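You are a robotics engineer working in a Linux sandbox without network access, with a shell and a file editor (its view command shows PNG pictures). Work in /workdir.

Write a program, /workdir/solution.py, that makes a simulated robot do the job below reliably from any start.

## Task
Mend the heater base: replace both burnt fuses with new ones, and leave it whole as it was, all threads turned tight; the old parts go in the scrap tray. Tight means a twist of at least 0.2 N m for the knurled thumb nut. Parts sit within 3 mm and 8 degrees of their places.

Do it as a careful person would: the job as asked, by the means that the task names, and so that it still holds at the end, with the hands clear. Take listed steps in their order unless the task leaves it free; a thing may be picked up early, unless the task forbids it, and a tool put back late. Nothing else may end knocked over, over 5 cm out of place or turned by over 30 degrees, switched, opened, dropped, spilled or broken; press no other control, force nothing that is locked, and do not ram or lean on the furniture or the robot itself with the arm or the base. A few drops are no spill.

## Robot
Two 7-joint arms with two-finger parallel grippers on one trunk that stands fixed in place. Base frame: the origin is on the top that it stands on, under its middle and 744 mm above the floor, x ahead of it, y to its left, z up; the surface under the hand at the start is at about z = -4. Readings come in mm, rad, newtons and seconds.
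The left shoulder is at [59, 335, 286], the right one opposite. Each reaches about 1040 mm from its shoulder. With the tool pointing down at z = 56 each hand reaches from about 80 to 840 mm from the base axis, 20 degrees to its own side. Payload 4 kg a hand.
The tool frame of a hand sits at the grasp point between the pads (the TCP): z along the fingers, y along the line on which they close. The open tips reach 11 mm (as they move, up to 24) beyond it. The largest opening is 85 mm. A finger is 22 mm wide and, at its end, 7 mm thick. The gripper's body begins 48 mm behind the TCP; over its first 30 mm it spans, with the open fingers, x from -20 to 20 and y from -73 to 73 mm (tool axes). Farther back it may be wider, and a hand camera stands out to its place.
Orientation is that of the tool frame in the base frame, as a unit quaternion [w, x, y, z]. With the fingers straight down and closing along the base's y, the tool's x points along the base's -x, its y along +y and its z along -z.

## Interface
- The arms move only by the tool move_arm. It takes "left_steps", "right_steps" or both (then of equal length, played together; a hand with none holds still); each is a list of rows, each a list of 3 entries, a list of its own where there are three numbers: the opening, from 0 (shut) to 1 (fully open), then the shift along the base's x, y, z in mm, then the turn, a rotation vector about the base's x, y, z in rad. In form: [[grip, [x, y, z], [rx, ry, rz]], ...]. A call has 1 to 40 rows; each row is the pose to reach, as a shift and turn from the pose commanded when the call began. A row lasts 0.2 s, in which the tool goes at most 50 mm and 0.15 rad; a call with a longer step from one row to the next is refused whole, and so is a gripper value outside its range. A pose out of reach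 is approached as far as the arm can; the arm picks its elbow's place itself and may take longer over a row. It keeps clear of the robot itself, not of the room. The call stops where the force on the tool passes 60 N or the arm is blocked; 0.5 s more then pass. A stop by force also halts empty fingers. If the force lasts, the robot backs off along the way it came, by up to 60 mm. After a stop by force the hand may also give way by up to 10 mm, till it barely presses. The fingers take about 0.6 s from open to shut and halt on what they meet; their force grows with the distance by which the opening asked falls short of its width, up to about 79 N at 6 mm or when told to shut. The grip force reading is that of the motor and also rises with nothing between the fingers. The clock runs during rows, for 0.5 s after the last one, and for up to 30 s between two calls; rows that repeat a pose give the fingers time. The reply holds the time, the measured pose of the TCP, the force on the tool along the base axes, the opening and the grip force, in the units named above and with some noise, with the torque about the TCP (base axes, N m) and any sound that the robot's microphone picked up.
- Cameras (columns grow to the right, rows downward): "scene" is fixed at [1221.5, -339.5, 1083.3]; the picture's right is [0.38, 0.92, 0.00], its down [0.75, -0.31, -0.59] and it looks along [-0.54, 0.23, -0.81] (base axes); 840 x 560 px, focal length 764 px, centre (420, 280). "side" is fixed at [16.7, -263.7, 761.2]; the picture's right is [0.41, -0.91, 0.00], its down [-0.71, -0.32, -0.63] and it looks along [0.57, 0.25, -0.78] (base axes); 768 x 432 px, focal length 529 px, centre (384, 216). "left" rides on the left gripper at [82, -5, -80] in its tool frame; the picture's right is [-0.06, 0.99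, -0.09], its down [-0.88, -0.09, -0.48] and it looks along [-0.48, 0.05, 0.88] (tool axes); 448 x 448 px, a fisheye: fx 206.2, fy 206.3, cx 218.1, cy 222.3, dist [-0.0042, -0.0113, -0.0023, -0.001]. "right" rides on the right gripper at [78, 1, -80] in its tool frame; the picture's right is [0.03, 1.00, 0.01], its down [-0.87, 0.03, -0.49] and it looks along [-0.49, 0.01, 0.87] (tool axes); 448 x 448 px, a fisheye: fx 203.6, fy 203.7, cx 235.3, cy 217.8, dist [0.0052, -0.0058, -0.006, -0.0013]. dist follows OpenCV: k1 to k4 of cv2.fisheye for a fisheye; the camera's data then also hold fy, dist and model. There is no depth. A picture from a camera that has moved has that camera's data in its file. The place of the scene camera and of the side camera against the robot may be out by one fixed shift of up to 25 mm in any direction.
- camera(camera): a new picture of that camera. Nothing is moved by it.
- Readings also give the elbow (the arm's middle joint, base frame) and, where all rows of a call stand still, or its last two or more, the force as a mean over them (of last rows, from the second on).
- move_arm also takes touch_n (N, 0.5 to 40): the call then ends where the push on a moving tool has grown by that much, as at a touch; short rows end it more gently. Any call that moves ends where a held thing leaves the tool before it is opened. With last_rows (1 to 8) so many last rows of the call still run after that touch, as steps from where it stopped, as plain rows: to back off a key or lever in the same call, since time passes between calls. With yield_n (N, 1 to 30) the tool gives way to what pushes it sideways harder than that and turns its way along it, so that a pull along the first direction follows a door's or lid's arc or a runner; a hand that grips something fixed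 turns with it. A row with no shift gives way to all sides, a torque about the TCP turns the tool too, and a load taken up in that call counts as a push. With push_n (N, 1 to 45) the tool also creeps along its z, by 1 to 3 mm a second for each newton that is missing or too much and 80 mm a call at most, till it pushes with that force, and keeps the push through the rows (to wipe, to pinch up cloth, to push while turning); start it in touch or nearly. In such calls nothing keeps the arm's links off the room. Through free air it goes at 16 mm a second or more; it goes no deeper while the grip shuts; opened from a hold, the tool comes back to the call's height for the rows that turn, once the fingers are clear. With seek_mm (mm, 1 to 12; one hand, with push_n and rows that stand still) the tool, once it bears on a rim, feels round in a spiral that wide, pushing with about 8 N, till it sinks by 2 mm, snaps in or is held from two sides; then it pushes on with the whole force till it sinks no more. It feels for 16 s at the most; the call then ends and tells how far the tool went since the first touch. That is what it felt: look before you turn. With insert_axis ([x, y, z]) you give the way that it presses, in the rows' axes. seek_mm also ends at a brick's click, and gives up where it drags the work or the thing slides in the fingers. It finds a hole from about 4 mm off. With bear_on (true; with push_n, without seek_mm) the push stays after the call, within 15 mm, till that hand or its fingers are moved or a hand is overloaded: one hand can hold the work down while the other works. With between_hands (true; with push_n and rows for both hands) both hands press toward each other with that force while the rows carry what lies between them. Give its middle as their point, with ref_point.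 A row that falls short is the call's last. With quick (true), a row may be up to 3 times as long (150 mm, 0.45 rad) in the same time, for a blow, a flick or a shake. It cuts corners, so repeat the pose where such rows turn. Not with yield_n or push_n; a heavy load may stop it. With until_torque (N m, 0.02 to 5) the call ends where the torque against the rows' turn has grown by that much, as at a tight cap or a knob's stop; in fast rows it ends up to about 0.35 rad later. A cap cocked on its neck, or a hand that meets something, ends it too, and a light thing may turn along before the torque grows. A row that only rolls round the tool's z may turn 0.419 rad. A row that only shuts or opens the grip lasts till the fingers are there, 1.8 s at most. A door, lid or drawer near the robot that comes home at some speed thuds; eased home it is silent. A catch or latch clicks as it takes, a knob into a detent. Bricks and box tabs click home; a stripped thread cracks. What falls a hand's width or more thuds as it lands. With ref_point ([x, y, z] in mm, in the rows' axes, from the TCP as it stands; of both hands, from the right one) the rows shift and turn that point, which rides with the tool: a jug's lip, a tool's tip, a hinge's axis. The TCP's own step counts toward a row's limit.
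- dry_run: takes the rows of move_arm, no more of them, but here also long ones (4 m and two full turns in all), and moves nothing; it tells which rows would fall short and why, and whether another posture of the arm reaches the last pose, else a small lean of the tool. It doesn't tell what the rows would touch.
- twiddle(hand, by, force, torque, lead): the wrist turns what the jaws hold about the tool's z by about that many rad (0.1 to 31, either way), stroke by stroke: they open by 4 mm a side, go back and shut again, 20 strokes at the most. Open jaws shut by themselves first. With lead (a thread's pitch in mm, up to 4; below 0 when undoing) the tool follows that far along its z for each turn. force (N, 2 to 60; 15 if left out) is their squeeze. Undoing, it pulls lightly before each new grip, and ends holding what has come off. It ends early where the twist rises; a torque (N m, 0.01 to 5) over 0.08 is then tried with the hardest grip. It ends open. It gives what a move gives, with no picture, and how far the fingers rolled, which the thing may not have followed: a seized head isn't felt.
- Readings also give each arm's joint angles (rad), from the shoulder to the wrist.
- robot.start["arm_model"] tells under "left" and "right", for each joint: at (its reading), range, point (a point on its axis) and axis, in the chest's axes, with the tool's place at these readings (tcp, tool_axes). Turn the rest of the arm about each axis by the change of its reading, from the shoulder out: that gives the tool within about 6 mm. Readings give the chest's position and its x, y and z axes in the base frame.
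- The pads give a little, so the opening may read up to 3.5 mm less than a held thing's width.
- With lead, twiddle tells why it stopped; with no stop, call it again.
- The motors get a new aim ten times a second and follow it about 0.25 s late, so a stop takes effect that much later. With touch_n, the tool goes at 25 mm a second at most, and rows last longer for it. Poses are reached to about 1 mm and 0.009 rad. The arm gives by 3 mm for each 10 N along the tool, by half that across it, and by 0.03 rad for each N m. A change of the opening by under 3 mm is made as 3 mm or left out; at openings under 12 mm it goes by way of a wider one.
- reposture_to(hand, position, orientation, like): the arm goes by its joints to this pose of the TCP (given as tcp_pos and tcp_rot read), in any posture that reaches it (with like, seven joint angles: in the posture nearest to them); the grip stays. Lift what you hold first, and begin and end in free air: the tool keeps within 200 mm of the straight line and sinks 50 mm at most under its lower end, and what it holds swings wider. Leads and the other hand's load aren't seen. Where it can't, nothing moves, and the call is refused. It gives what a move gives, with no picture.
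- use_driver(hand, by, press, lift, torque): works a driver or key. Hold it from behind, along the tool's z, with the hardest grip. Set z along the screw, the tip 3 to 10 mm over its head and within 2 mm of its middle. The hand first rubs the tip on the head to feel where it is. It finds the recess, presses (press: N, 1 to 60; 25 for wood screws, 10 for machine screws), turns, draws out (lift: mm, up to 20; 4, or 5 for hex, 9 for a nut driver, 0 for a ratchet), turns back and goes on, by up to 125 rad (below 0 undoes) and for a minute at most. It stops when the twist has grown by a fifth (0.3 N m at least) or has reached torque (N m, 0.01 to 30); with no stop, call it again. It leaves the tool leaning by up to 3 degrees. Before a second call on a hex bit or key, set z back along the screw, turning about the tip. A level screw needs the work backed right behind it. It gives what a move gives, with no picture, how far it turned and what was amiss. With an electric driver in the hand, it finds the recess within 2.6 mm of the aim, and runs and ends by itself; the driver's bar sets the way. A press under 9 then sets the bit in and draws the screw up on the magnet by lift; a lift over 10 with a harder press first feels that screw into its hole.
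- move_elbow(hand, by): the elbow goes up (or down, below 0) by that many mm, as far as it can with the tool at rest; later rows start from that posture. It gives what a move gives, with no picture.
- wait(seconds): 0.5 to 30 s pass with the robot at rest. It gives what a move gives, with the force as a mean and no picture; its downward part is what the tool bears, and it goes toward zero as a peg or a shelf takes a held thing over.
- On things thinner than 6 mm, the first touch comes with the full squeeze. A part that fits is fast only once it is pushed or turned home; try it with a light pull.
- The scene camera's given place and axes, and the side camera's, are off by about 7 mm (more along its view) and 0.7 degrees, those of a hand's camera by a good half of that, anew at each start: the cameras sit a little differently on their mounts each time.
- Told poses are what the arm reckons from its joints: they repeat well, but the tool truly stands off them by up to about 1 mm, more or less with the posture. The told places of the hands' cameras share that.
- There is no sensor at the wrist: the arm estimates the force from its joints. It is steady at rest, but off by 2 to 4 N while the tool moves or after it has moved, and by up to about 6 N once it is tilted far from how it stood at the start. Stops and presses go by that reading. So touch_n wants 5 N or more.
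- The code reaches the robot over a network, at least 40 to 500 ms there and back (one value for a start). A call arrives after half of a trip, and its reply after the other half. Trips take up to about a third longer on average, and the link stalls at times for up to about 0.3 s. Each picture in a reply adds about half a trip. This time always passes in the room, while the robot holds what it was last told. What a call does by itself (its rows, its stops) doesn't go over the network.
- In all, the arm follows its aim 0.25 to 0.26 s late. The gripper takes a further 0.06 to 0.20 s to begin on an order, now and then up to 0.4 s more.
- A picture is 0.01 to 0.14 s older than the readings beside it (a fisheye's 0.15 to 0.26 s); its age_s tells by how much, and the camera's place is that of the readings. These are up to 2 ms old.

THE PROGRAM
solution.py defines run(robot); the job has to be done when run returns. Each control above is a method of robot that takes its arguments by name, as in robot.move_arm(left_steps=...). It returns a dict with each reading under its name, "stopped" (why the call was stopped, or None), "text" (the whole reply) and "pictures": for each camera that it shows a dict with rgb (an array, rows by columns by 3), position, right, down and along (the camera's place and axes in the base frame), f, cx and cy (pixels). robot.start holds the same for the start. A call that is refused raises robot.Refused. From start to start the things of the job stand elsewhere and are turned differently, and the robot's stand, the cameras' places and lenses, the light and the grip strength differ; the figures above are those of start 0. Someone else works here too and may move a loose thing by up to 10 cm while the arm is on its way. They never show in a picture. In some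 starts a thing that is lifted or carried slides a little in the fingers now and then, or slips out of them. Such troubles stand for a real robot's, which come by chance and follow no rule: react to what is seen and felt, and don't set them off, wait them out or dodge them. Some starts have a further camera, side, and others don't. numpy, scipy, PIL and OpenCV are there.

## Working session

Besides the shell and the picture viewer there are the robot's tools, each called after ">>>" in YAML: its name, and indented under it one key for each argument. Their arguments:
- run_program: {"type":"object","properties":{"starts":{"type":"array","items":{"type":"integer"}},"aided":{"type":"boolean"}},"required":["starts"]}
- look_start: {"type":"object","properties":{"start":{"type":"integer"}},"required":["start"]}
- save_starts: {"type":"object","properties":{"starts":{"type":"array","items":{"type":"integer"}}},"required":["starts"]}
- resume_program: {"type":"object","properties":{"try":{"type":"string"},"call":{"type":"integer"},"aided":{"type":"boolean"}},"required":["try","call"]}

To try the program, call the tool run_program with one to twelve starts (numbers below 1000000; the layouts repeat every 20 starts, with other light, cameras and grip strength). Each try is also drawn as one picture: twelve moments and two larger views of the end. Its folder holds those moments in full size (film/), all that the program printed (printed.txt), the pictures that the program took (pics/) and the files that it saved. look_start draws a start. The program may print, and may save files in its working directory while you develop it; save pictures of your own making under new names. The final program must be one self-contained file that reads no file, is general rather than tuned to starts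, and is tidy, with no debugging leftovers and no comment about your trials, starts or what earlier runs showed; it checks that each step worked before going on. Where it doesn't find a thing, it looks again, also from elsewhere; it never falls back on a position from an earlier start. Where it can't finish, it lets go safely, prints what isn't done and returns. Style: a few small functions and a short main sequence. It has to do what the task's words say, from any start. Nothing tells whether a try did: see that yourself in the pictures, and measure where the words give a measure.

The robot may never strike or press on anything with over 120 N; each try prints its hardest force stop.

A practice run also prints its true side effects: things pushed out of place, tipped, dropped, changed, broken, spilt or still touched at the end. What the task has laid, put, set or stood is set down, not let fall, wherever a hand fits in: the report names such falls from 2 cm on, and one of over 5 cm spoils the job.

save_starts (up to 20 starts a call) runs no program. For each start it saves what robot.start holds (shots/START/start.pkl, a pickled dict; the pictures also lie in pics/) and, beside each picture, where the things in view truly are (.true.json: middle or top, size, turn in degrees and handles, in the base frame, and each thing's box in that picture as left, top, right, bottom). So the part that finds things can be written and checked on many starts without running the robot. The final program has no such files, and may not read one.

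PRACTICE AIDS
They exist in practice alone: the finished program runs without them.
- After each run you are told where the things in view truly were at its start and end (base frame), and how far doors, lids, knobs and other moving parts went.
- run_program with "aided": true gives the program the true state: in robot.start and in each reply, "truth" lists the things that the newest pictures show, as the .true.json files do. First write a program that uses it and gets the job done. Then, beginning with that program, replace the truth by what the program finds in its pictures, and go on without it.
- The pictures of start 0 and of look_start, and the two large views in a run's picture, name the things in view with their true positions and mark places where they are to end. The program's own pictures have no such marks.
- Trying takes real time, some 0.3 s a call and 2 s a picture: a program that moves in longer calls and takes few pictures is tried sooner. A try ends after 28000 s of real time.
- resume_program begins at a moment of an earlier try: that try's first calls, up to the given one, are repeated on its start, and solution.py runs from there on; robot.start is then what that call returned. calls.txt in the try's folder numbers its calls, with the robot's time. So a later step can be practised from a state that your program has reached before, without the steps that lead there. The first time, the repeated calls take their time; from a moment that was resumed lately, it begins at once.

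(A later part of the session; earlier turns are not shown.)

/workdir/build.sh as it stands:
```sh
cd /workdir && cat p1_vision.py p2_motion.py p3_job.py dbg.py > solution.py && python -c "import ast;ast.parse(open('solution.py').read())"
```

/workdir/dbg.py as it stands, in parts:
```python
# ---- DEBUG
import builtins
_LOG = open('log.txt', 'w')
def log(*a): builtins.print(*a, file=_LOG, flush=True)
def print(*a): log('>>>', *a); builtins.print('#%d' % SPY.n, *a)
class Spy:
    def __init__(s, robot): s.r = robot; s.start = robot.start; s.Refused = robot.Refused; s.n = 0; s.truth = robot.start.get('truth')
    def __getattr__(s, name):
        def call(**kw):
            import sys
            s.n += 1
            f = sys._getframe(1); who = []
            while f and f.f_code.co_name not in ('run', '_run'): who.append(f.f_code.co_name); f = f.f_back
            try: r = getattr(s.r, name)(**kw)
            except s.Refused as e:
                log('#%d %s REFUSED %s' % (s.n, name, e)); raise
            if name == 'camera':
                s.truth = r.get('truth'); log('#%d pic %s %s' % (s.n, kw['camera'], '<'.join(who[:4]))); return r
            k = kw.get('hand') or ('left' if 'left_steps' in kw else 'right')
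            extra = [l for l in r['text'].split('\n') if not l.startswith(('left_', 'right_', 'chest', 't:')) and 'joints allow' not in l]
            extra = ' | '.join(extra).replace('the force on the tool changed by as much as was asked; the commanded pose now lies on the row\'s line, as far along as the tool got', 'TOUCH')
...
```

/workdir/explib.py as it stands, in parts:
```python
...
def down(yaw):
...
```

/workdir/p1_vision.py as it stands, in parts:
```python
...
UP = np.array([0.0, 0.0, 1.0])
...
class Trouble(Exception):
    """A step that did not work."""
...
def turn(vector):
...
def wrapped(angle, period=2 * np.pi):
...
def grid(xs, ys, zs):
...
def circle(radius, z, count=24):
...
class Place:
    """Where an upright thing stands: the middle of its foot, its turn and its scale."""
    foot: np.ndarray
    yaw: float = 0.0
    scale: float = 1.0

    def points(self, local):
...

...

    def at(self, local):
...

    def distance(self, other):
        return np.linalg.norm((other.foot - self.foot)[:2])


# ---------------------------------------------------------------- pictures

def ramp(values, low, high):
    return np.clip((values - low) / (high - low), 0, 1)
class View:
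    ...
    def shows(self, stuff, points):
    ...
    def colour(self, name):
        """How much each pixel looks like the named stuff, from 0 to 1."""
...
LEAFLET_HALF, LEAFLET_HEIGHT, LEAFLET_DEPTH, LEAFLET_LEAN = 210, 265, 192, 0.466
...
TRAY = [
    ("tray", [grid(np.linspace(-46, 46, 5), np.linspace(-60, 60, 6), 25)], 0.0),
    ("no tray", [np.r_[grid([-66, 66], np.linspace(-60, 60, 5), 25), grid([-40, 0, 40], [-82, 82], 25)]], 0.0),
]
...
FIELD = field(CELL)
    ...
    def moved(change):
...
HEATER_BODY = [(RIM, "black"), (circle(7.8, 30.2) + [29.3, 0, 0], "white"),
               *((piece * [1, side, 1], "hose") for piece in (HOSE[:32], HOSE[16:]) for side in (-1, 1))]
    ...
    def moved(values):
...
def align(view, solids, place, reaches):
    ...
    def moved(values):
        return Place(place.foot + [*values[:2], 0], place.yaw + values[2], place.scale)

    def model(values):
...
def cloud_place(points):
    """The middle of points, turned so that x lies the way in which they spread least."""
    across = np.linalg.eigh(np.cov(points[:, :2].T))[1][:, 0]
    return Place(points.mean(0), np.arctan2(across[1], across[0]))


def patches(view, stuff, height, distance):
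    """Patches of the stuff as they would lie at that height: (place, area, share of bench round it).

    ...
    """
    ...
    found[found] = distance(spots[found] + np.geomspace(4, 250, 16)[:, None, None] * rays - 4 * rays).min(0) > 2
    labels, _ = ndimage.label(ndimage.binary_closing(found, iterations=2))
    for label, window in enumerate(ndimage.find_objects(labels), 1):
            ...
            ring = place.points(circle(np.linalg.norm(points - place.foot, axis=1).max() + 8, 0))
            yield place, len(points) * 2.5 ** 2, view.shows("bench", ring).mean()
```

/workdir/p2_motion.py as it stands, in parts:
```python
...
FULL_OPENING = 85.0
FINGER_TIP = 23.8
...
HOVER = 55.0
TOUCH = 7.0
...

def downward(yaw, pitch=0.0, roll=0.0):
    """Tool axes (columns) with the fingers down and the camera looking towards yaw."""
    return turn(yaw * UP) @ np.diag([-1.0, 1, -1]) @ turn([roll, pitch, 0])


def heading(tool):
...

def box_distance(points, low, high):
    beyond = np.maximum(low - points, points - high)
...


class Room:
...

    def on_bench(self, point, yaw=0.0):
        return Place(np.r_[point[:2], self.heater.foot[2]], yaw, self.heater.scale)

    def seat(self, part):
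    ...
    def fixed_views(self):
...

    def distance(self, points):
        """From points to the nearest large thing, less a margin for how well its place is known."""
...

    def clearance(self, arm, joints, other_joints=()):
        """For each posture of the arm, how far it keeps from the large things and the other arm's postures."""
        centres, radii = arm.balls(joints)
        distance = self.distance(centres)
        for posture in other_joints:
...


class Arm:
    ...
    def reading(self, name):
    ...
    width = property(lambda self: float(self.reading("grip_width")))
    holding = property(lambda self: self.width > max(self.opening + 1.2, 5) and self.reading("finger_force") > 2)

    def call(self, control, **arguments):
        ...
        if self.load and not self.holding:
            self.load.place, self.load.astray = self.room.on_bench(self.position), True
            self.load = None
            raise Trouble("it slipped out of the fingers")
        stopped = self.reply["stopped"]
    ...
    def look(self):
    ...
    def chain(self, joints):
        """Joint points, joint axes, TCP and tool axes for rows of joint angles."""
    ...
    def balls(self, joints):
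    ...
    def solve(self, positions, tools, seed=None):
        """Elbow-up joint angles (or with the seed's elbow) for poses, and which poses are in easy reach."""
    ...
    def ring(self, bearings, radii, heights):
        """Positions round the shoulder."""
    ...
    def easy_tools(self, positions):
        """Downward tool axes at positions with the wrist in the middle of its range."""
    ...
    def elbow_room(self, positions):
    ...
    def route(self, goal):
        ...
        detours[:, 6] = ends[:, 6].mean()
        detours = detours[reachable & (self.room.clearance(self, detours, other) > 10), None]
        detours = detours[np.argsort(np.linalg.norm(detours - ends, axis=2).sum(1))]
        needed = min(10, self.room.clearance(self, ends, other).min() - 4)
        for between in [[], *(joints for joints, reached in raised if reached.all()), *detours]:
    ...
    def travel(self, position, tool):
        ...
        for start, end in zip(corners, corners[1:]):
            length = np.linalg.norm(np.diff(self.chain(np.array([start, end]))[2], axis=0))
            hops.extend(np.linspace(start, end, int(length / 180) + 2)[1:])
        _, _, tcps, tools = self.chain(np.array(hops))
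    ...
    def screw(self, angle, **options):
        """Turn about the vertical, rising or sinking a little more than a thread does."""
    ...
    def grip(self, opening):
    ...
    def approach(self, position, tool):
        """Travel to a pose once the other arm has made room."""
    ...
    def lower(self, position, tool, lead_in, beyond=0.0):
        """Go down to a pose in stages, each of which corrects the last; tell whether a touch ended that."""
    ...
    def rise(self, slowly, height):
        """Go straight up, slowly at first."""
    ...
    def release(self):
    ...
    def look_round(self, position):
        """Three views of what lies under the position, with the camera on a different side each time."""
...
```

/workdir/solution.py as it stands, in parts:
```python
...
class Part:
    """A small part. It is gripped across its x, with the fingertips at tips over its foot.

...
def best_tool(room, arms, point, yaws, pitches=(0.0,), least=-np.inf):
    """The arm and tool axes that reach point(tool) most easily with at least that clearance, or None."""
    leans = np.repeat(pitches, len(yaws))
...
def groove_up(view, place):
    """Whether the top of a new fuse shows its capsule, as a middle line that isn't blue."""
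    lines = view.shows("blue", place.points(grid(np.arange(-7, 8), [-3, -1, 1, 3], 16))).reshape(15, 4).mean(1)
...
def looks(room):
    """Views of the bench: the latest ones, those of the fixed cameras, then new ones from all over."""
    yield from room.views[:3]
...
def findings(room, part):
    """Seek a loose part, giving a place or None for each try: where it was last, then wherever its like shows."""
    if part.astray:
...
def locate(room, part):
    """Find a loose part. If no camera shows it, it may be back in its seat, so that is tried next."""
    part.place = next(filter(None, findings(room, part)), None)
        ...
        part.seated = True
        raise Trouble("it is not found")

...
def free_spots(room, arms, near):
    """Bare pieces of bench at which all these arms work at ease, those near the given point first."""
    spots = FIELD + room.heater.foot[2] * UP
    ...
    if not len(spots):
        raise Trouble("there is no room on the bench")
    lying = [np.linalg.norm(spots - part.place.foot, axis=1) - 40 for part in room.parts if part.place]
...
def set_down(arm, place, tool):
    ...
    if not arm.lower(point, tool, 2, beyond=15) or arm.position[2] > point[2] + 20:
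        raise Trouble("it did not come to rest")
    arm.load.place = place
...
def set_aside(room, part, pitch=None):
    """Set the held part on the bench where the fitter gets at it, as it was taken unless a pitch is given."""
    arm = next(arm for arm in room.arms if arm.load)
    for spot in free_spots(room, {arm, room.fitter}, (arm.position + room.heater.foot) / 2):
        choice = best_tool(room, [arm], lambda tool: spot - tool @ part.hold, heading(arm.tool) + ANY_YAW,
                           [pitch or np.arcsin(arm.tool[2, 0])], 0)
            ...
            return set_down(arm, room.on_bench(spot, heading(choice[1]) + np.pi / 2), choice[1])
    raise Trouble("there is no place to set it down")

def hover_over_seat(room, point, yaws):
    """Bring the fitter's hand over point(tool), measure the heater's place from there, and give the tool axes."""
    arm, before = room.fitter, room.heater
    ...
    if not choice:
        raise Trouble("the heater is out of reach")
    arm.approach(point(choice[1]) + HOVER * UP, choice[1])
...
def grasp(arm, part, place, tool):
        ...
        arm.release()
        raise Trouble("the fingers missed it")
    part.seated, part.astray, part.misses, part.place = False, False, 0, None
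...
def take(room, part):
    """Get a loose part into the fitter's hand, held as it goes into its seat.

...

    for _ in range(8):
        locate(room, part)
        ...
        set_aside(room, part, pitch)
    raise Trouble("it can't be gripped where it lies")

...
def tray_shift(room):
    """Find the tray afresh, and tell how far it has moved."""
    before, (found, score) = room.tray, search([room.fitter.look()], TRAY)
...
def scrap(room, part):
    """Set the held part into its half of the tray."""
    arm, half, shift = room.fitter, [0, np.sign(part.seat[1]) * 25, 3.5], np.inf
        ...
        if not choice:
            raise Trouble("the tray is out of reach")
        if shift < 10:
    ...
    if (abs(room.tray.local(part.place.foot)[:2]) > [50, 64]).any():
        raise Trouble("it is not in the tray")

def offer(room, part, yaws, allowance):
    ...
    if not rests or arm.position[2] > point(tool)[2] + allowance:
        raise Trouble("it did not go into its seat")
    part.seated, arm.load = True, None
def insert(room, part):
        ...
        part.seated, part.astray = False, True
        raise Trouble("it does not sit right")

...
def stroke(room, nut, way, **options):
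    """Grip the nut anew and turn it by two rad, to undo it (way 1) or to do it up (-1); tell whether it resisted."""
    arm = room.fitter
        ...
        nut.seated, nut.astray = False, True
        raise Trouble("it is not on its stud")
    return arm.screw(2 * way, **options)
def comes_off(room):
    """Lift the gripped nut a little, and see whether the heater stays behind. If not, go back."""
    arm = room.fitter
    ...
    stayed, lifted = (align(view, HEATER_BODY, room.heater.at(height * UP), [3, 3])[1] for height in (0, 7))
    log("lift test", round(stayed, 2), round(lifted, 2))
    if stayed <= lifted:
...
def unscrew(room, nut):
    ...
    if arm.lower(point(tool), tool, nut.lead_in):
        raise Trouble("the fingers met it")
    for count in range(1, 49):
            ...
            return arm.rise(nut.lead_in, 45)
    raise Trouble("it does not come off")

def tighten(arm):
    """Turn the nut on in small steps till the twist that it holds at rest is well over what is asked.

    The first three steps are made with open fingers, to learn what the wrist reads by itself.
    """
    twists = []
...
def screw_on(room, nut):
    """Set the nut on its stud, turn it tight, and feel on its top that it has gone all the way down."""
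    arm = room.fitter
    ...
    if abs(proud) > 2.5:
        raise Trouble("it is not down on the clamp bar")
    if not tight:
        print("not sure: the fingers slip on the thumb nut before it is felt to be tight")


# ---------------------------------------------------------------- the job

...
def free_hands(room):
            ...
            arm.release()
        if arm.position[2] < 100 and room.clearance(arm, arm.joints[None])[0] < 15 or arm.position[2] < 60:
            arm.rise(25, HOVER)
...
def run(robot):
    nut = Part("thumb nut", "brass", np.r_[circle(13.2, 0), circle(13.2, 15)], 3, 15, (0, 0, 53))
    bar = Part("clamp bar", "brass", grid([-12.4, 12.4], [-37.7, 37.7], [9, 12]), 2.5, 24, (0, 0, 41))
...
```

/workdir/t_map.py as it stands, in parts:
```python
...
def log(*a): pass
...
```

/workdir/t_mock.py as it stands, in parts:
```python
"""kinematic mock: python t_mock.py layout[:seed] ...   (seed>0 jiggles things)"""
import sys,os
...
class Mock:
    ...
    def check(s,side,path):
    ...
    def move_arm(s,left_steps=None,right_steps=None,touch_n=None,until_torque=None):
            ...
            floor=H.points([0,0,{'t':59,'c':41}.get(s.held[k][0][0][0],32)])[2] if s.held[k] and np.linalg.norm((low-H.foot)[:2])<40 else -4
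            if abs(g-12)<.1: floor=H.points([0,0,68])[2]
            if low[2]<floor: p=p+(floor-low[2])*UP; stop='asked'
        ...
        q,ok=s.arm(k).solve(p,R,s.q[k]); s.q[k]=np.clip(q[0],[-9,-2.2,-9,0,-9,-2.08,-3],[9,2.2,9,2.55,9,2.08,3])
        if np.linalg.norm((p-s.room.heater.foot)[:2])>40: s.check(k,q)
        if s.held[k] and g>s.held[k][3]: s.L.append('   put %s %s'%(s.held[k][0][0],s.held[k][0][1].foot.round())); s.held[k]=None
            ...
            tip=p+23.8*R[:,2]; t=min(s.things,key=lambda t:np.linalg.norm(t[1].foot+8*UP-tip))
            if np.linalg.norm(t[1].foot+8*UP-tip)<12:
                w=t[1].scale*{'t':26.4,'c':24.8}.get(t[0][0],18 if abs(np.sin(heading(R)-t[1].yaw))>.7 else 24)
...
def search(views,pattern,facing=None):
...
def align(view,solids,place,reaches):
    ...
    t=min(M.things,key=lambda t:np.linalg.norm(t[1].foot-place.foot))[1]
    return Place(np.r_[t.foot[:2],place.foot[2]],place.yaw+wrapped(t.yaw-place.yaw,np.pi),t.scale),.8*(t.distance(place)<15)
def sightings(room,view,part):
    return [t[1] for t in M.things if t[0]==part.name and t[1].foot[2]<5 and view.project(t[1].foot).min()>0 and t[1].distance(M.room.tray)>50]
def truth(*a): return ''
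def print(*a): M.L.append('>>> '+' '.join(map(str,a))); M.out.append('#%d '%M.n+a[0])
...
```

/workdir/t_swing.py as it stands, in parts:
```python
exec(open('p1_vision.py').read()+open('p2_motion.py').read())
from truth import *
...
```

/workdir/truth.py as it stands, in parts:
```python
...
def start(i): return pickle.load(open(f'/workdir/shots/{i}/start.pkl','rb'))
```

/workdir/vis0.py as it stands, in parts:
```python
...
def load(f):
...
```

```bash
cd /workdir; mkdir -p old018; cp p1_vision.py p2_motion.py p3_job.py old018/; python - <<'E'
def sub(s,a,b,n=1):
    assert s.count(a)>=1,a
    return s.replace(a,b)
s=open('p1_vision.py').read()
s=sub(s,'''    """Where an upright thing stands: the middle of its foot, its turn and its scale."""
    foot: np.ndarray
    yaw: float = 0.0
    scale: float = 1.0
''','''    """Where a thing stands: the middle of its foot, its turn, its scale, and points of it as seen round its middle."""
    foot: np.ndarray
    yaw: float = 0.0
    scale: float = 1.0
    cloud: np.ndarray = None
''')
s=sub(s,'''        return np.linalg.norm((other.foot - self.foot)[:2])
''','''        return np.linalg.norm((other.foot - self.foot)[:2])

    def facing_like(self, other):
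        """Of a thing whose two ends are alike, the same place with the turn that is nearest to the other's."""
        return replace(self, yaw=other.yaw + wrapped(self.yaw - other.yaw, np.pi))
''')
s=sub(s,'''        return Place(place.foot + [*values[:2], 0], place.yaw + values[2], place.scale)
''','''        return replace(place, foot=place.foot + [*values[:2], 0], yaw=place.yaw + values[2])
''')
s=sub(s,'''    return Place(points.mean(0), np.arctan2(across[1], across[0]))''','''    return Place(points.mean(0), np.arctan2(across[1], across[0]), cloud=points - points.mean(0))''')
s=sub(s,'''ndimage.label(ndimage.binary_closing(found, iterations=2))''','''ndimage.label(ndimage.binary_opening(ndimage.binary_closing(found, iterations=2), np.ones((3, 3))))''')
open('p1_vision.py','w').write(s)

s=open('p2_motion.py').read()
s=sub(s,'''def downward(yaw, pitch=0.0, roll=0.0):''','''def downward(yaw, pitch=0.0):''')
s=sub(s,'turn([roll, pitch, 0])','turn([0, pitch, 0])')
s=sub(s,'''def box_distance(''','''def fingertip(opening):
    """How far the fingertips, which move on an arc, reach beyond the TCP."""
    return np.sqrt(57 ** 2 - (min(opening, FULL_OPENING) / 2 - 6) ** 2) - 32.8


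def box_distance(''')
s=sub(s,'''    def on_bench(self, point, yaw=0.0):
        return Place(np.r_[point[:2], self.heater.foot[2]], yaw, self.heater.scale)
''','''    def on_bench(self, place):
        return replace(place, foot=np.r_[place.foot[:2], self.heater.foot[2]], scale=self.heater.scale)
''')
a=s.index('    def distance(self, points):'); b=s.index('    def clearance(')
s=s[:a]+'''    def tall_distance(self, points):
        """From points to the nearest tall thing, less a margin for how well its place is known."""
        x, y, z = np.moveaxis(points, -1, 0)
        board, in_heater = self.leaflet.local(points), self.heater.local(points)
        face = (LEAFLET_LEAN * board[..., 2] - board[..., 1]) / np.hypot(1, LEAFLET_LEAN)
        stand = box_distance(board, [-LEAFLET_HALF, 0, -99], [LEAFLET_HALF, LEAFLET_DEPTH, LEAFLET_HEIGHT])
        back_edge = max(LEAFLET_DEPTH + 25, *(self.leaflet.local(arm.shoulder)[1] + 70 for arm in self.arms))
        return np.min([np.maximum(face, stand) - 15, np.maximum(back_edge - board[..., 1], 450 - z),
                       *(box_distance(in_heater, [*low, -99], high) for low, high in HEATER_BOXES),
                       np.hypot(x, y) - np.where(z < 160, 70, 45),
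                       *(np.maximum(np.hypot(x - arm.shoulder[0], y - arm.shoulder[1]) - 60, z - 340)
                         for arm in self.arms)], 0)

    def tray_distance(self, points):
        return abs(box_distance(self.tray.local(points)[..., :2], [-52, -66], [52, 66]))

    def distance(self, points):
        return np.min([self.tall_distance(points), np.maximum(self.tray_distance(points) - 8, points[..., 2] - 33),
                       box_distance(self.heater.local(points), [-161, -96, -99], [91, 96, 14])], 0)

    def relief(self, points):
        """How high that stands which is under the points: seated parts, the heater, its fixture or the tray."""
        local = self.heater.local(points)[..., :2]
        x, y = local[..., 0], abs(local[..., 1])
        tub = box_distance(local, [-110, -45], [39, 45]) - 35
        tube = abs(np.where(x > -17, np.hypot(x, y) - 49, y - np.maximum(51 + 0.31 * x, 28))) < 7
        posts, thermostat = np.hypot(abs(x + 36) - 88, y - 56) < 7, np.hypot(x - 29, y) < 8
        bracket, plate = (abs(x) < 14) & (y < 40), (abs(x + 35) < 126) & (y < 96)
        blocks = (tub < 15) & ((abs(x + 35) < 61) | (y < 26))
        levels = [((abs(local - part.seat[:2]) < part.size[:2] / 2 + 1).all(-1), part.seat[2] + part.size[2])
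                  for part in self.parts if part.seated]
        levels += [((abs(tub + 2) < 3) | posts, 40), (bracket, 38), (tube & (tub < 0), 32), (thermostat, 30),
                   (tub < 0, 16), (blocks | (self.tray_distance(points) < 5), 24), (plate, 12)]
        return self.heater.foot[2] + self.heater.scale * np.select(*zip(*levels))

'''+s[b:]
s=sub(s,'''how far it keeps from the large things and the other arm's postures."""
        centres, radii = arm.balls(joints)
        distance = self.distance(centres)''','''how far it keeps from the bench, its things and the other arm's postures."""
        centres, radii = arm.balls(joints)
        distance = np.minimum(self.distance(centres), centres[..., 2] - self.heater.foot[2])''')
s=sub(s,'''

def downward(''','''
# Boxes round the heater's tub, its middle and the blocks of its fixture.
HEATER_BOXES = [((-146, -81), (76, 81, 42)), ((-35, -45), (35, 45, 74)),
                ((-97, -96), (27, 96, 26)), ((-161, -27), (91, 27, 26))]


def downward(''').replace('float)\n\n# Boxes','float)\n# Boxes')
s=sub(s,'max(self.opening + 1.2, 5)','max(self.opening + 1.2, 7)')
s=sub(s,'''            self.load.place, self.load.astray = self.room.on_bench(self.position), True
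            self.load = None
''','''            self.load.lose(self.room.on_bench(Place(self.position)))
            self.load = None
''')
s=sub(s,'needed = min(10,','needed = min(15,')
s=sub(s,'self.room.clearance(self, detours, other) > 10','self.room.clearance(self, detours, other) > 15')
s=sub(s,'''            length = np.linalg.norm(np.diff(self.chain(np.array([start, end]))[2], axis=0))
''','''            points, _, tcps, _ = self.chain(np.array([start, end]))
            length = max(np.linalg.norm(last - first) for first, last in (tcps, points[:, 5]))
''')
open('p2_motion.py','w').write(s)
E
cat > p3_job.py <<'E'


# ---------------------------------------------------------------- finding the small parts

PITCHES = (0.0, 0.2, -0.2, 0.35, -0.35, 0.5, 0.65)
ANY_YAW = np.arange(12) * np.pi / 6


@dataclass(eq=False)
class Part:
    """A small part. It is gripped across its x, with the fingertips at tips over its foot."""
    name: str
    stuff: str
    outline: np.ndarray
    tips: float
    lead_in: float           # how far it slides into its seat
    seat: tuple
    seated: bool = True
    round: bool = False
    place: Place = None      # where it lies loose
    astray: bool = False     # it may lie anywhere in the heater
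    fallen: bool = False     # it may have turned over
    toppled: bool = False    # it has turned over
    missed: tuple = ()       # yaws at which the fingers missed it
    hold: np.ndarray = None  # while it is held: its foot in the tool frame
    twist: float = 0.0       # and its yaw against the tool's

    size = property(lambda self: self.outline.max(0) * [2, 2, 1])

    def grip_point(self, place):
        return place.points(self.tips * UP) + FINGER_TIP * UP

    def fit(self, view, place, reaches):
        return align(view, [(self.outline, self.stuff)], place, reaches)

    def lose(self, place=None):
        self.place, self.seated, self.astray, self.fallen, self.toppled = place, False, True, True, False


def fuses(name, stuff, seated):
    return [Part(name, stuff, grid([-9, 9], [-12, 12], [0, 18]), 8.5, 6, (0, y, 32), seated) for y in (-24, 24)]


def across(yaw):
    """The yaws at which the fingers close along the x of a thing with that yaw."""
    return np.r_[yaw - np.pi / 2, yaw + np.pi / 2]


def best_tool(room, arms, point, yaws, pitches=(0.0,), least=-np.inf, drawback=lambda tool: 0):
    """The arm and tool axes that reach point(tool) most easily with at least that clearance, or None."""
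    tools = np.array([downward(yaw, pitch) for pitch in pitches for yaw in yaws])
    drawbacks = 10 * abs(tools[:, 2, 0]) + [drawback(tool) for tool in tools]
    points, choices = np.array([point(tool) for tool in tools]), []
    for arm in arms:
        (low, low_reached), (high, high_reached) = (arm.solve(points + rise * UP, tools) for rise in (0, HOVER))
        below, above = room.clearance(arm, low), room.clearance(arm, high)
        cost = (drawbacks + 0.3 * np.linalg.norm(high - arm.joints, axis=1) + 0.1 * high[:, 6] ** 2
                - 0.5 * np.minimum(above, 12) - 0.5 * np.clip(below, -10, 5) + 5 * (arm is not room.fitter))
        fit = low_reached & high_reached & (below > least) & (above > -10)
        choices += [(cost[k], arm, tools[k]) for k in np.flatnonzero(fit)]
    return min(choices, key=lambda choice: choice[0])[1:] if choices else None


def namesakes(room, part):
    """The other parts of the same colour whose places are known, with those places."""
    return [(other, room.seat(other) if other.seated else other.place) for other in room.parts
            if other is not part and other.stuff == part.stuff and (other.seated or other.place)]


def sightings(room, view, part):
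    """Places on the bench or in the tray where the view shows something like the part, the likeliest first."""
    width, length, height = part.size * room.heater.scale
    found = [(round(around, 1), room.on_bench(patch)) for patch, area, around
             in patches(view, part.stuff, room.heater.foot[2] + height / 2, room.tall_distance)
             if around > 0.2 and 0.6 * height * length < area < (width + 1.6 * height) * (length + 0.4 * height)
             and all(patch.distance(place) > 15 for _, place in namesakes(room, part))]
    return [place for _, place in sorted(found, key=lambda sighting: -sighting[0])]


def groove_up(view, place):
    """Whether the top of a new fuse shows its capsule, as a middle line that isn't blue."""
    lines = view.shows("blue", place.points(grid(np.arange(-7, 8), [-3, -1, 1, 3], 16))).reshape(15, 4).mean(1)
    log("groove", round(lines[5:10].min() / lines.max(), 2))
    return lines[5:10].min() < 0.5 * lines.max()


def examine(view, part, seen):
    """The exact place of a part that is seen from right above. Notes whether it has visibly toppled."""
    fits = [part.fit(view, replace(seen, yaw=seen.yaw + yaw), [6, 4, 3, 3]) for yaw in ANY_YAW[:6]]
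    place, share = max(fits, key=lambda fit: fit[1])
    log("close", part.name, place, round(share, 2), truth(part.name, place), "patch", truth(part.name, seen))
    if part.stuff == "blue":
        part.toppled = not groove_up(view, place)
        return place
    part.toppled = part.stuff == "brass" and part.fallen and share < 0.55
    return seen if part.toppled else place


def close_look(room, part, guess):
    """The place of the part, if it lies near the guess."""
    def stance(tool):
        return guess.foot + 65 * UP - 40 * tool[:, 0] * [1, 1, 0]

    for _ in range(3):
        choice = best_tool(room, room.arms, stance, ANY_YAW, PITCHES, 0)
        if not choice:
            break
        arm, tool = choice
        arm.approach(stance(tool) + HOVER * UP, tool)
        view = arm.look()
        seen = min(sightings(room, view, part), key=guess.distance, default=None)
        if not seen or guess.distance(seen) > 150:
            break
        if guess.distance(seen) < 30:
            return examine(view, part, seen).facing_like(guess)
        guess = seen
    return None


def looks(room):
    """Views of the bench: the latest ones, those of the fixed cameras, then new ones from all over."""
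    yield from room.views[:4]
    yield from room.fixed_views()
    for arm in room.arms:
        spots = arm.ring(np.linspace(-1.0, 1.0, 4), [320, 560], 300)
        for spot in spots[arm.elbow_room(spots) > 12]:
            with suppress(Trouble):
                arm.approach(spot, arm.easy_tools(spot))
            yield arm.look()
        yield from room.fixed_views()


def rummage(room, part):
    """The place of the part if it has fallen into the heater: there views from all sides show its colour."""
    cells = room.heater.points(grid(np.linspace(-142, 72, 86), np.linspace(-77, 77, 62), np.linspace(5, 80, 30)))
    views = room.fitter.look_round(room.heater.points([-35, 0, 200]))
    solid = np.min([view.shows(part.stuff, cells) for view in views], 0)
    for other, place in namesakes(room, part):
        solid *= (abs(place.local(cells)) > other.size / 2 + 2)[:, :2].any(1)
    density = ndimage.uniform_filter(solid.reshape(86, 62, 30), 7).ravel()
    log("rummage", density.max())
    if density.max() < 0.3:
        return None
    near = np.linalg.norm(cells - cells[density.argmax()], axis=1) < part.size[1]
    lump = cloud_place(cells[near & (solid > 0.3) & (density > 0.4 * density.max())])
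    place = replace(lump, scale=room.heater.scale).at(-part.size[2] / 2 * UP)
    log("rummage", part.name, place, room.heater.local(place.foot), truth(part.name, place))
    part.astray = True
    return place


def findings(room, part):
    """Seek a loose part, giving a place or None for each try: where it was last, then wherever its like shows."""
    if part.astray:
        yield rummage(room, part)
    part.astray, tried = False, []
    guesses = (guess for view in looks(room) for guess in sightings(room, view, part)[:2])
    for guess in chain([part.place] if part.place else [], guesses):
        if all(guess.distance(other) > 30 for other in tried):
            tried.append(guess)
            yield close_look(room, part, guess)
    yield rummage(room, part)


def locate(room, part):
    """Find a loose part. If no camera shows it, it may be back in its seat, so that is tried next."""
    seat, place = room.seat(part), next(filter(None, findings(room, part)), None)
    part.seated = not place or (place.distance(seat) < 4 and place.foot[2] < seat.foot[2] + 10
                                and (part.round or abs(place.facing_like(seat).yaw - seat.yaw) < 0.2))
    part.place = None if part.seated else place
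    if part.seated:
        raise Trouble("it is back in its seat" if place else "it is not found")


# ---------------------------------------------------------------- taking and setting down

ROLL_FROM, ROLL_TO = 0.9, -0.5


def free_spots(room, arms, near):
    """Bare pieces of bench at which all these arms work at ease, those near the given point first."""
    spots = FIELD + room.heater.foot[2] * UP
    bare = np.any([ndimage.minimum_filter(view.shows("bench", spots), 11) > 0.3
                   for view in room.views + room.fixed_views()], 0) & (spots[..., 0] > 60)
    spots = spots[::3, ::3][bare[::3, ::3]]
    if not len(spots):
        raise Trouble("there is no room on the bench")
    lying = [np.linalg.norm(spots - part.place.foot, axis=1) - 40 for part in room.parts if part.place]
    strain = np.maximum(48 - np.min([room.distance(spots), *lying], 0), 0)
    for arm in arms:
        reach = np.linalg.norm((spots - arm.shoulder)[:, :2], axis=1)
        strain += np.maximum(abs(reach - 480) - 190, 0) + np.maximum(25 - arm.elbow_room(spots + 80 * UP), 0)
    return spots[np.argsort(np.linalg.norm(spots - near, axis=1) + 20 * strain)[:60]]


def set_down(arm, place, tool):
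    part, point = arm.load, place.foot - tool @ arm.load.hold
    arm.approach(point + HOVER * UP, tool)
    if not arm.lower(point, tool, 2, beyond=25) or arm.position[2] > point[2] + 8 + part.size[1] / 2:
        raise Trouble("it did not come to rest")
    part.place = place
    arm.release()


def set_aside(room, part, pitch=None):
    """Set the held part on the bench where the fitter gets at it, as it was taken unless a pitch is given.

    One that has fallen is set so that there is room to roll it over.
    """
    def rollable(yaw):
        return best_tool(room, [room.fitter], lambda tool: spot + 30 * UP, [yaw + part.twist], [ROLL_FROM], 4)

    arm = next(arm for arm in room.arms if arm.load)
    for spot in free_spots(room, {arm, room.fitter}, (arm.position + room.heater.foot) / 2):
        yaws = [yaw for yaw in heading(arm.tool) + ANY_YAW if not (part.fallen or part.toppled) or rollable(yaw)]
        choice = yaws and best_tool(room, [arm], lambda tool: spot + 12 * UP - tool @ part.hold, yaws,
                                    [pitch or np.arcsin(arm.tool[2, 0])], 0)
        if choice:
            return set_down(arm, room.on_bench(Place(spot, heading(choice[1]) + part.twist)), choice[1])
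    raise Trouble("there is no place to set it down")


def grasp(arm, tool, part, place, point, width, play=2.5):
    """From over the point, go down, grip the part where it has that width (give or take the play), and lift it."""
    arm.grip(width + 12)
    if arm.lower(point, tool, part.size[2] - part.tips):
        arm.shift(arm.position + (fingertip(width - 5) - fingertip(arm.opening) + 0.5) * UP)
    arm.grip(max(width - play - 2, 0))
    if not arm.holding or abs(arm.width - width) > play:
        part.missed += (heading(tool),)
        if part.seated:
            part.lose()
        arm.release()
        raise Trouble("the fingers missed it")
    part.seated, part.astray, part.missed, part.place = False, False, (), None
    part.hold = (place.foot - arm.position) @ arm.tool * [1, 0, 1]
    part.twist = np.pi / 2 * round((place.yaw - heading(tool)) / (np.pi / 2))
    arm.load = part
    arm.rise(part.lead_in + 4, HOVER)


def grasp_squarely(arm, tool, part, place):
    grasp(arm, tool, part, place, part.grip_point(place), part.size[0] * place.scale)
    part.fallen = False


def bite(room, part, tool):
    """How poorly the tool grips a part that lies anyhow, with the best point for the TCP and the width there."""
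    frame = Place(part.place.foot, heading(tool))
    x, y, _ = (part.place.cloud @ turn(frame.yaw * UP)).T
    tried = sum(10 * np.exp(-5 * wrapped(frame.yaw - yaw, np.pi) ** 2) for yaw in part.missed)
    bites = []
    for shift in np.ptp(x) * np.linspace(-0.35, 0.35, 7):
        between = y[abs(x - shift) < 11]
        middle, width = frame.at([shift, (between.min() + between.max()) / 2, 0]), np.ptp(between) + 3
        fingers = middle.points(grid(np.linspace(-12, 12, 9), np.linspace(-1, 1, 21) * (width / 2 + 14), 0))
        floor = max(room.relief(fingers).max(), frame.foot[2])
        tips = np.r_[middle.foot[:2] + 9 * tool[:2, 2], floor + 2 + 11 * abs(tool[2, 0])]
        bites.append((floor + abs(shift) / 2 + width / 3 + tried, tips - fingertip(width - 5) * tool[:, 2], width))
    return min(bites, key=lambda bite: bite[0])


def rearrange(room, part, rolling_yaws):
    """Bring a part that lies badly to a better spot, with either arm. A toppled one is rolled on to its next face."""
    def choose(yaws, pitches, least):
        return best_tool(room, room.arms, lambda tool: bite(room, part, tool)[1], yaws, pitches, least,
                         lambda tool: bite(room, part, tool)[0])

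    rolling = part.toppled and not part.missed and choose(rolling_yaws, [ROLL_FROM], 0)
    choice = rolling or choose(part.place.yaw + np.arange(24) * np.pi / 12, PITCHES, -60 if part.astray else -14)
    if not choice:
        raise Trouble("it can't be gripped where it lies")
    arm, tool = choice
    _, point, width = bite(room, part, tool)
    log("rearrange", bool(rolling), arm.side, point, "yaw %.0f pitch %.2f width %.0f" % (np.degrees(heading(tool)), np.arcsin(tool[2, 0]), width))
    arm.approach(point + HOVER * UP, tool)
    grasp(arm, tool, part, part.place, point, width, FULL_OPENING)
    set_aside(room, part, ROLL_TO if rolling else None)


def feel_top(arm, tool, part, place):
    """Press the fingertips on the part, clear of stud and collar; tell by how much its top is too high."""
    top = place.points([0, max(part.size[1] / 2 - 18, 0), part.size[2]]) + FINGER_TIP * UP
    arm.grip(21 * place.scale if part.round else 0)
    arm.approach(top + 45 * UP, tool)
    arm.lower(top, tool, 4, beyond=6)
    excess = arm.position[2] - top[2]
    log("feel", part.name, round(excess, 1))
    arm.rise(5, HOVER)
    return excess


def pick_up(arm, tool, part):
    """Go over a part that lies well, look once more, and lift it."""
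    arm.grip(40)
    arm.approach(part.grip_point(part.place) + HOVER * UP, tool)
    place, share = part.fit(arm.look(), part.place, [8, 5, 3, 3])
    log("again", part.name, place, round(share, 2), truth(part.name, place))
    if share < 0.5:
        part.missed += (heading(tool),)
        raise Trouble("it is not seen where it lay")
    grasp_squarely(arm, tool if part.round else turn((place.yaw - part.place.yaw) * UP) @ tool, part, place)


def take(room, part):
    """Get a loose part into the fitter's hand, held as it goes into its seat."""
    for _ in range(10):
        locate(room, part)
        yaws = part.place.yaw + (ANY_YAW if part.round and not part.toppled else ANY_YAW[:1])
        if not (part.astray or part.toppled or part.missed):
            choice = best_tool(room, [room.fitter], lambda tool: part.grip_point(part.place), across(yaws), least=0)
            if choice and part.fallen and part.stuff == "brass":
                part.toppled = abs(feel_top(*choice, part, part.place)) > 3.5
            if choice and not part.toppled:
                return pick_up(*choice, part)
        rearrange(room, part, yaws)
    raise Trouble("it does not come to lie well")


def tray_shift(room):
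    """Find the tray afresh, and tell how far it has moved."""
    before, (found, score) = room.tray, search([room.fitter.look()], TRAY)
    log("tray", found, score, truth("tray", found))
    if score > 0.3:
        room.tray = replace(room.on_bench(found), scale=found.scale).facing_like(before)
    return before.distance(found)


def scrap(room, part):
    """Set the held part into its half of the tray."""
    arm, half, shift = room.fitter, [0, np.sign(part.seat[1]) * 25, 3.5], np.inf
    for _ in range(5):
        choice = best_tool(room, [arm], lambda tool: room.tray.points(half) - tool @ part.hold, ANY_YAW, PITCHES, -5)
        if not choice:
            raise Trouble("the tray is out of reach")
        if shift < 10:
            break
        arm.approach(room.tray.points(half) - choice[1] @ part.hold + HOVER * UP, choice[1])
        shift = tray_shift(room)
    set_down(arm, room.tray.at(half), choice[1])
    tray_shift(room)
    if (abs(room.tray.local(part.place.foot)[:2]) > [50, 64]).any():
        raise Trouble("it is not in the tray")


# ---------------------------------------------------------------- the seats

def hover_over_seat(room, point, yaws):
    """Bring the fitter's hand over point(tool), measure the heater's place from there, and give the tool axes."""
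    arm, before = room.fitter, room.heater
    choice = best_tool(room, [arm], point, yaws)
    if not choice:
        raise Trouble("the heater is out of reach")
    arm.approach(point(choice[1]) + HOVER * UP, choice[1])
    place, share = align(arm.look(), HEATER_BODY, before, [5, 3, 3])
    log("heater", before.local(place.foot)[:2], round(share, 2))
    if share > 0.2:
        room.heater = place
    return turn((room.heater.yaw - before.yaw) * UP) @ choice[1]


def unseat(room, part):
    if part.round:
        return unscrew(room, part)
    room.fitter.grip(40)
    tool = hover_over_seat(room, lambda tool: part.grip_point(room.seat(part)), across(room.heater.yaw))
    grasp_squarely(room.fitter, tool, part, room.seat(part))


def offer(room, part, yaws, allowance):
    """Lower the held part and push it till it rests on its seat, or at most by the allowance over it."""
    def point(tool):
        return room.seat(part).foot - tool @ part.hold

    arm, tool = room.fitter, hover_over_seat(room, point, yaws)
    arm.lower(point(tool), tool, part.lead_in, beyond=2)
    log("fit", part.name, (arm.position - point(tool)) @ turn(room.heater.yaw * UP))
    rests = arm.shift(arm.position - 12 * UP, step=2, touch_n=2 * TOUCH)
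    log("fit", part.name, (arm.position - point(tool)) @ turn(room.heater.yaw * UP))
    if not rests or arm.position[2] > point(tool)[2] + allowance:
        raise Trouble("it did not go into its seat")
    part.seated, arm.load = True, None
    return tool


def insert(room, part):
    """Set the held part into its seat, and feel on its top that it is home."""
    tool = offer(room, part, across(room.heater.yaw), 4)
    room.fitter.release()
    if abs(feel_top(room.fitter, tool, part, room.seat(part))) > 2:
        part.lose()
        raise Trouble("it does not sit right")


# ---------------------------------------------------------------- the thumb nut

NUT_OPENING = 40


def stroke(room, nut, way, **options):
    """Grip the nut anew and turn it by two rad, to undo it (way 1) or to do it up (-1); tell whether it resisted."""
    arm = room.fitter
    arm.grip(NUT_OPENING)
    arm.screw(wrapped(heading(arm.easy_tools(arm.position)) - heading(arm.tool)) - way)
    arm.grip(0)
    if arm.width < 15:
        nut.lose()
        arm.release()
        raise Trouble("it is not on its stud")
    return arm.screw(2 * way, **options)


def comes_off(room):
    """Lift the gripped nut a little, and see whether the heater stays behind. If not, go back."""
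    arm = room.fitter
    arm.shift(arm.position + 7 * UP, step=2.5)
    view = arm.look()
    stayed, lifted = (align(view, HEATER_BODY, room.heater.at(height * UP), [3, 3])[1] for height in (0, 7))
    log("lift test", round(stayed, 2), round(lifted, 2))
    if stayed <= lifted:
        arm.shift(arm.position - 7 * UP, step=2.5)
    return stayed > lifted


def unscrew(room, nut):
    def point(tool):
        return nut.grip_point(room.seat(nut)) + 3 * UP

    arm = room.fitter
    arm.grip(NUT_OPENING)
    tool = hover_over_seat(room, point, [heading(arm.easy_tools(room.heater.foot))])
    if arm.lower(point(tool), tool, nut.lead_in):
        raise Trouble("the fingers met it")
    for count in range(1, 49):
        at_end = stroke(room, nut, 1, until_torque=0.5 if count > 3 else 3)
        if (at_end or nut.fallen or count >= 24 and count % 6 == 0) and comes_off(room):
            nut.seated, nut.astray, nut.hold, arm.load = False, False, FINGER_TIP * UP, nut
            return arm.rise(nut.lead_in, 45)
    raise Trouble("it does not come off")


def tighten(arm):
    """Turn the nut on in small steps till the twist that it holds at rest is well over what is asked.

    The first three steps are made with open fingers, to learn what the wrist reads by itself.
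    """
    twists = []
    for step in range(12):
        arm.grip(0 if step >= 3 else NUT_OPENING)
        arm.screw(-0.05)
        twists.append(arm.reading("moment")[2])
        if step >= 5 and np.mean(twists[-3:]) - np.mean(twists[:3]) > 0.38:
            break
    log("twists", np.array(twists))
    return np.mean(sorted(twists[3:])[-3:]) - np.mean(twists[:3]) > 0.28


def screw_on(room, nut):
    """Set the nut on its stud, turn it tight, and feel on its top that it has gone all the way down."""
    arm = room.fitter
    tool = offer(room, nut, [heading(arm.easy_tools(room.heater.foot))], 10.5)
    arm.screw(-1)
    arm.grip(NUT_OPENING)
    arm.shift(np.r_[arm.position[:2], nut.grip_point(room.seat(nut))[2] + 2])
    tight = any(stroke(room, nut, -1, until_torque=0.5) and tighten(arm) for _ in range(30)) or tighten(arm)
    arm.release()
    if abs(feel_top(arm, tool, nut, room.seat(nut))) > 2.5:
        raise Trouble("it is not down on the clamp bar")
    if not tight:
        print("not sure: the fingers slip on the thumb nut before it is felt to be tight")


E
python - <<'E'
o=open('/workdir/old018/p3_job.py').read()
t=o[o.index('# ---------------------------------------------------------------- the job'):]
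t=t.replace('''arm.position[2] < 100 and room.clearance(arm, arm.joints[None])[0] < 15 or arm.position[2] < 60''','''arm.position[2] < 115 and room.clearance(arm, arm.joints[None])[0] < 15''')
t=t.replace('for _ in range(8):','for _ in range(12):')
t=t.replace('''np.r_[circle(13.2, 0), circle(13.2, 15)], 3, 15, (0, 0, 53))''','''np.r_[circle(12.8, 12), circle(12.8, 15)], 3, 15, (0, 0, 53), round=True)''')
open('/workdir/p3_job.py','a').write(t)
s=open('/workdir/p1_vision.py').read()
s=s.replace('''(place, area, share of bench round it)''','''(place, area, share of bench or tray round it)''')
s=s.replace('''view.shows("bench", ring).mean()''','''(view.shows("bench", ring) + view.shows("tray", ring)).mean()''')
open('/workdir/p1_vision.py','w').write(s)
E
cd /workdir; python - <<'E'
s=open('t_mock.py').read()
s=s.replace("if abs(g-12)<.1: floor=H.points([0,0,68])[2]","if not s.held[k] and g<23 and np.linalg.norm((low-H.foot)[:2])<40: floor=max(t[1].foot[2]*(t[0][0]!='t')+{'t':68-4/H.scale,'c':12}.get(t[0][0],18)*H.scale for t in s.things)")
s=s.replace("return [t[1] for t in M.things if","return [replace(t[1],cloud=grid(np.linspace(-.5,.5,8)*part.size[0],np.linspace(-.5,.5,20)*part.size[1],0)@turn(t[1].yaw*UP).T) for t in M.things if")
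s=s.replace("place.yaw+wrapped(t.yaw-place.yaw,np.pi),t.scale)","place.yaw+wrapped(t.yaw-place.yaw,np.pi),t.scale,place.cloud)")
s=s.replace("+8*UP-tip)<12","+8*UP-tip)<14")
open('t_mock.py','w').write(s)
E
time timeout 500 python t_mock.py $(seq 0 19)
```

```text
0      r calls 454 carry 1708 worst  -0@19 #132 new fuse: it does not sit right | #454 stopped, as the new fuse could not be moved; not done:
1      l calls 412 carry 1708 worst  -0@18 #138 new fuse: it does not sit right | #412 stopped, as the new fuse could not be moved; not done:
2      l calls 445 carry 2387 worst  -0@18 #151 new fuse: it does not sit right | #445 stopped, as the new fuse could not be moved; not done:
3      r calls 460 carry 2127 worst  -0@17 #144 new fuse: it does not sit right | #460 stopped, as the new fuse could not be moved; not done:
4      r calls 436 carry 1627 worst -24@176 #129 new fuse: it does not sit right | #436 stopped, as the new fuse could not be moved; not done:
real	8m20.012s
user	0m0.318s
sys	0m0.090s
```

```bash
cd /workdir; pkill -f t_mock; grep -B3 -A2 "^#177 " tmp/mock_4.txt; python - <<'E'
s=open('t_mock.py').read()
s=s.replace("max(t[1].foot[2]*(t[0][0]!='t')+{'t':68-4/H.scale,'c':12}.get(t[0][0],18)*H.scale for t in s.things)","max(t[1].foot[2]+{'t':9,'c':12}.get(t[0][0],18)*H.scale for t in s.things)")
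s=s.replace("if np.linalg.norm((p-s.room.heater.foot)[:2])>40: s.check(k,q)","if np.linalg.norm((p-s.room.heater.foot)[:2])>40 and not stop: s.check(k,q)")
open('t_mock.py','w').write(s)
E
time timeout 300 python t_mock.py $(seq 0 19)
```

```text
#174 l to [345. 243. 318.] pitch 0.00 q7 0.6
#175 l to [229.  64. 300.] pitch -0.00 q7 -0.0
#176 r to [ 322. -360.  350.] pitch -0.00 q7 1.2
#177 l to [298. -43. 316.] pitch 0.00 q7 -0.0
#178 l to [ 359. -138.  300.] pitch -0.00 q7 -0.0
#179 l to [404.  -8. 314.] pitch -0.00 q7 0.0
0      r calls 241 carry 2140 worst   1@83 
1      l calls 231 carry 2261 worst   2@91 
2      l calls 259 carry 2941 worst   1@87 
3      r calls 246 carry 2129 worst   2@112 
4      r calls 228 carry 1765 worst   2@99 
5      r calls 279 carry 3597 worst   2@90 
6      r calls 237 carry 2315 worst   2@81 
7      l calls 231 carry 2034 worst   2@174 
8      l calls 267 carry 2452 worst  -1@89 
9      l calls 254 carry 2201 worst   2@119 
10     r calls 244 carry 2468 worst   1@81 
11     r calls 238 carry 2209 worst  -1@87 
12     r calls 234 carry 2182 worst   2@174 
13     l calls 224 carry 2096 worst   0@109 
14     r calls 254 carry 2129 worst   2@85 
15     r calls 274 carry 3878 worst   2@102 
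16     l calls 256 carry 2115 worst   2@84 
17     r calls 220 carry 1959 worst  -2@66 
18     l calls 244 carry 2139 worst   2@70 
19     r calls 285 carry 5465 worst   0@191 
real	1m32.959s
user	2m55.438s
sys	0m2.139s
```

```bash
cd /workdir; grep -B2 -A2 "^#66 " tmp/mock_17.txt; python - <<'E'
s=open('p2_motion.py').read()
s=s.replace('''        needed = min(15, self.room.clearance(self, ends, other).min() - 4)
''','''        at_start, at_goal = self.room.clearance(self, ends, other)
        needed = min(15, at_start - 4, max(at_goal, -10) - 4)
''')
open('p2_motion.py','w').write(s)
s=open('dbg.py').read()
s=s.replace('''            try: r = getattr(s.r, name)(**kw)
''','''            arm = sys._getframe(1).f_locals.get('self')
            try:
                if name == 'reposture_to' and getattr(arm, 'load', None) and s.rng.random() < DROP and s.drops.count(arm.load) < DROPS and 'rearrange' not in who:
                    s.drops.append(arm.load); r = s.drop(arm, kw)
                else: r = getattr(s.r, name)(**kw)
''')
s=s.replace('''s.truth = robot.start.get('truth')
''','''s.truth = robot.start.get('truth'); s.rng = np.random.default_rng(SEED + int(robot.start['pictures']['scene']['rgb'][::9, ::9].sum())); s.drops = []
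    def drop(s, arm, kw):
        d = np.array(kw['position']) - arm.position; L = np.linalg.norm(d) + 1e-6; n = max(1, int(s.rng.uniform(0, min(L, 150)) / 15))
        if 'offer' in str([f.name for f in __import__('traceback').extract_stack()]): n = min(30, max(1, int(s.rng.uniform(0, L) / 15)))
        rows = [[(arm.opening if k <= n else arm.width + 14) / 85, (d / L * min(15 * k, L)).tolist(), [0, 0, 0]] for k in range(1, n + 4)]
        rows += [[arm.opening / 85, rows[-1][1], [0, 0, 0]]] * 3
        log('DROP', arm.load.name, arm.position + rows[n + 1][1])
        return s.r.move_arm(**{arm.side + '_steps': rows})
''',1)
s=s.replace("import builtins\n","import builtins\nDROP, DROPS, SEED = 0.35, 1, 1\n",1)
open('dbg.py','w').write(s)
E
sh build.sh
```

```text
(no output)
```

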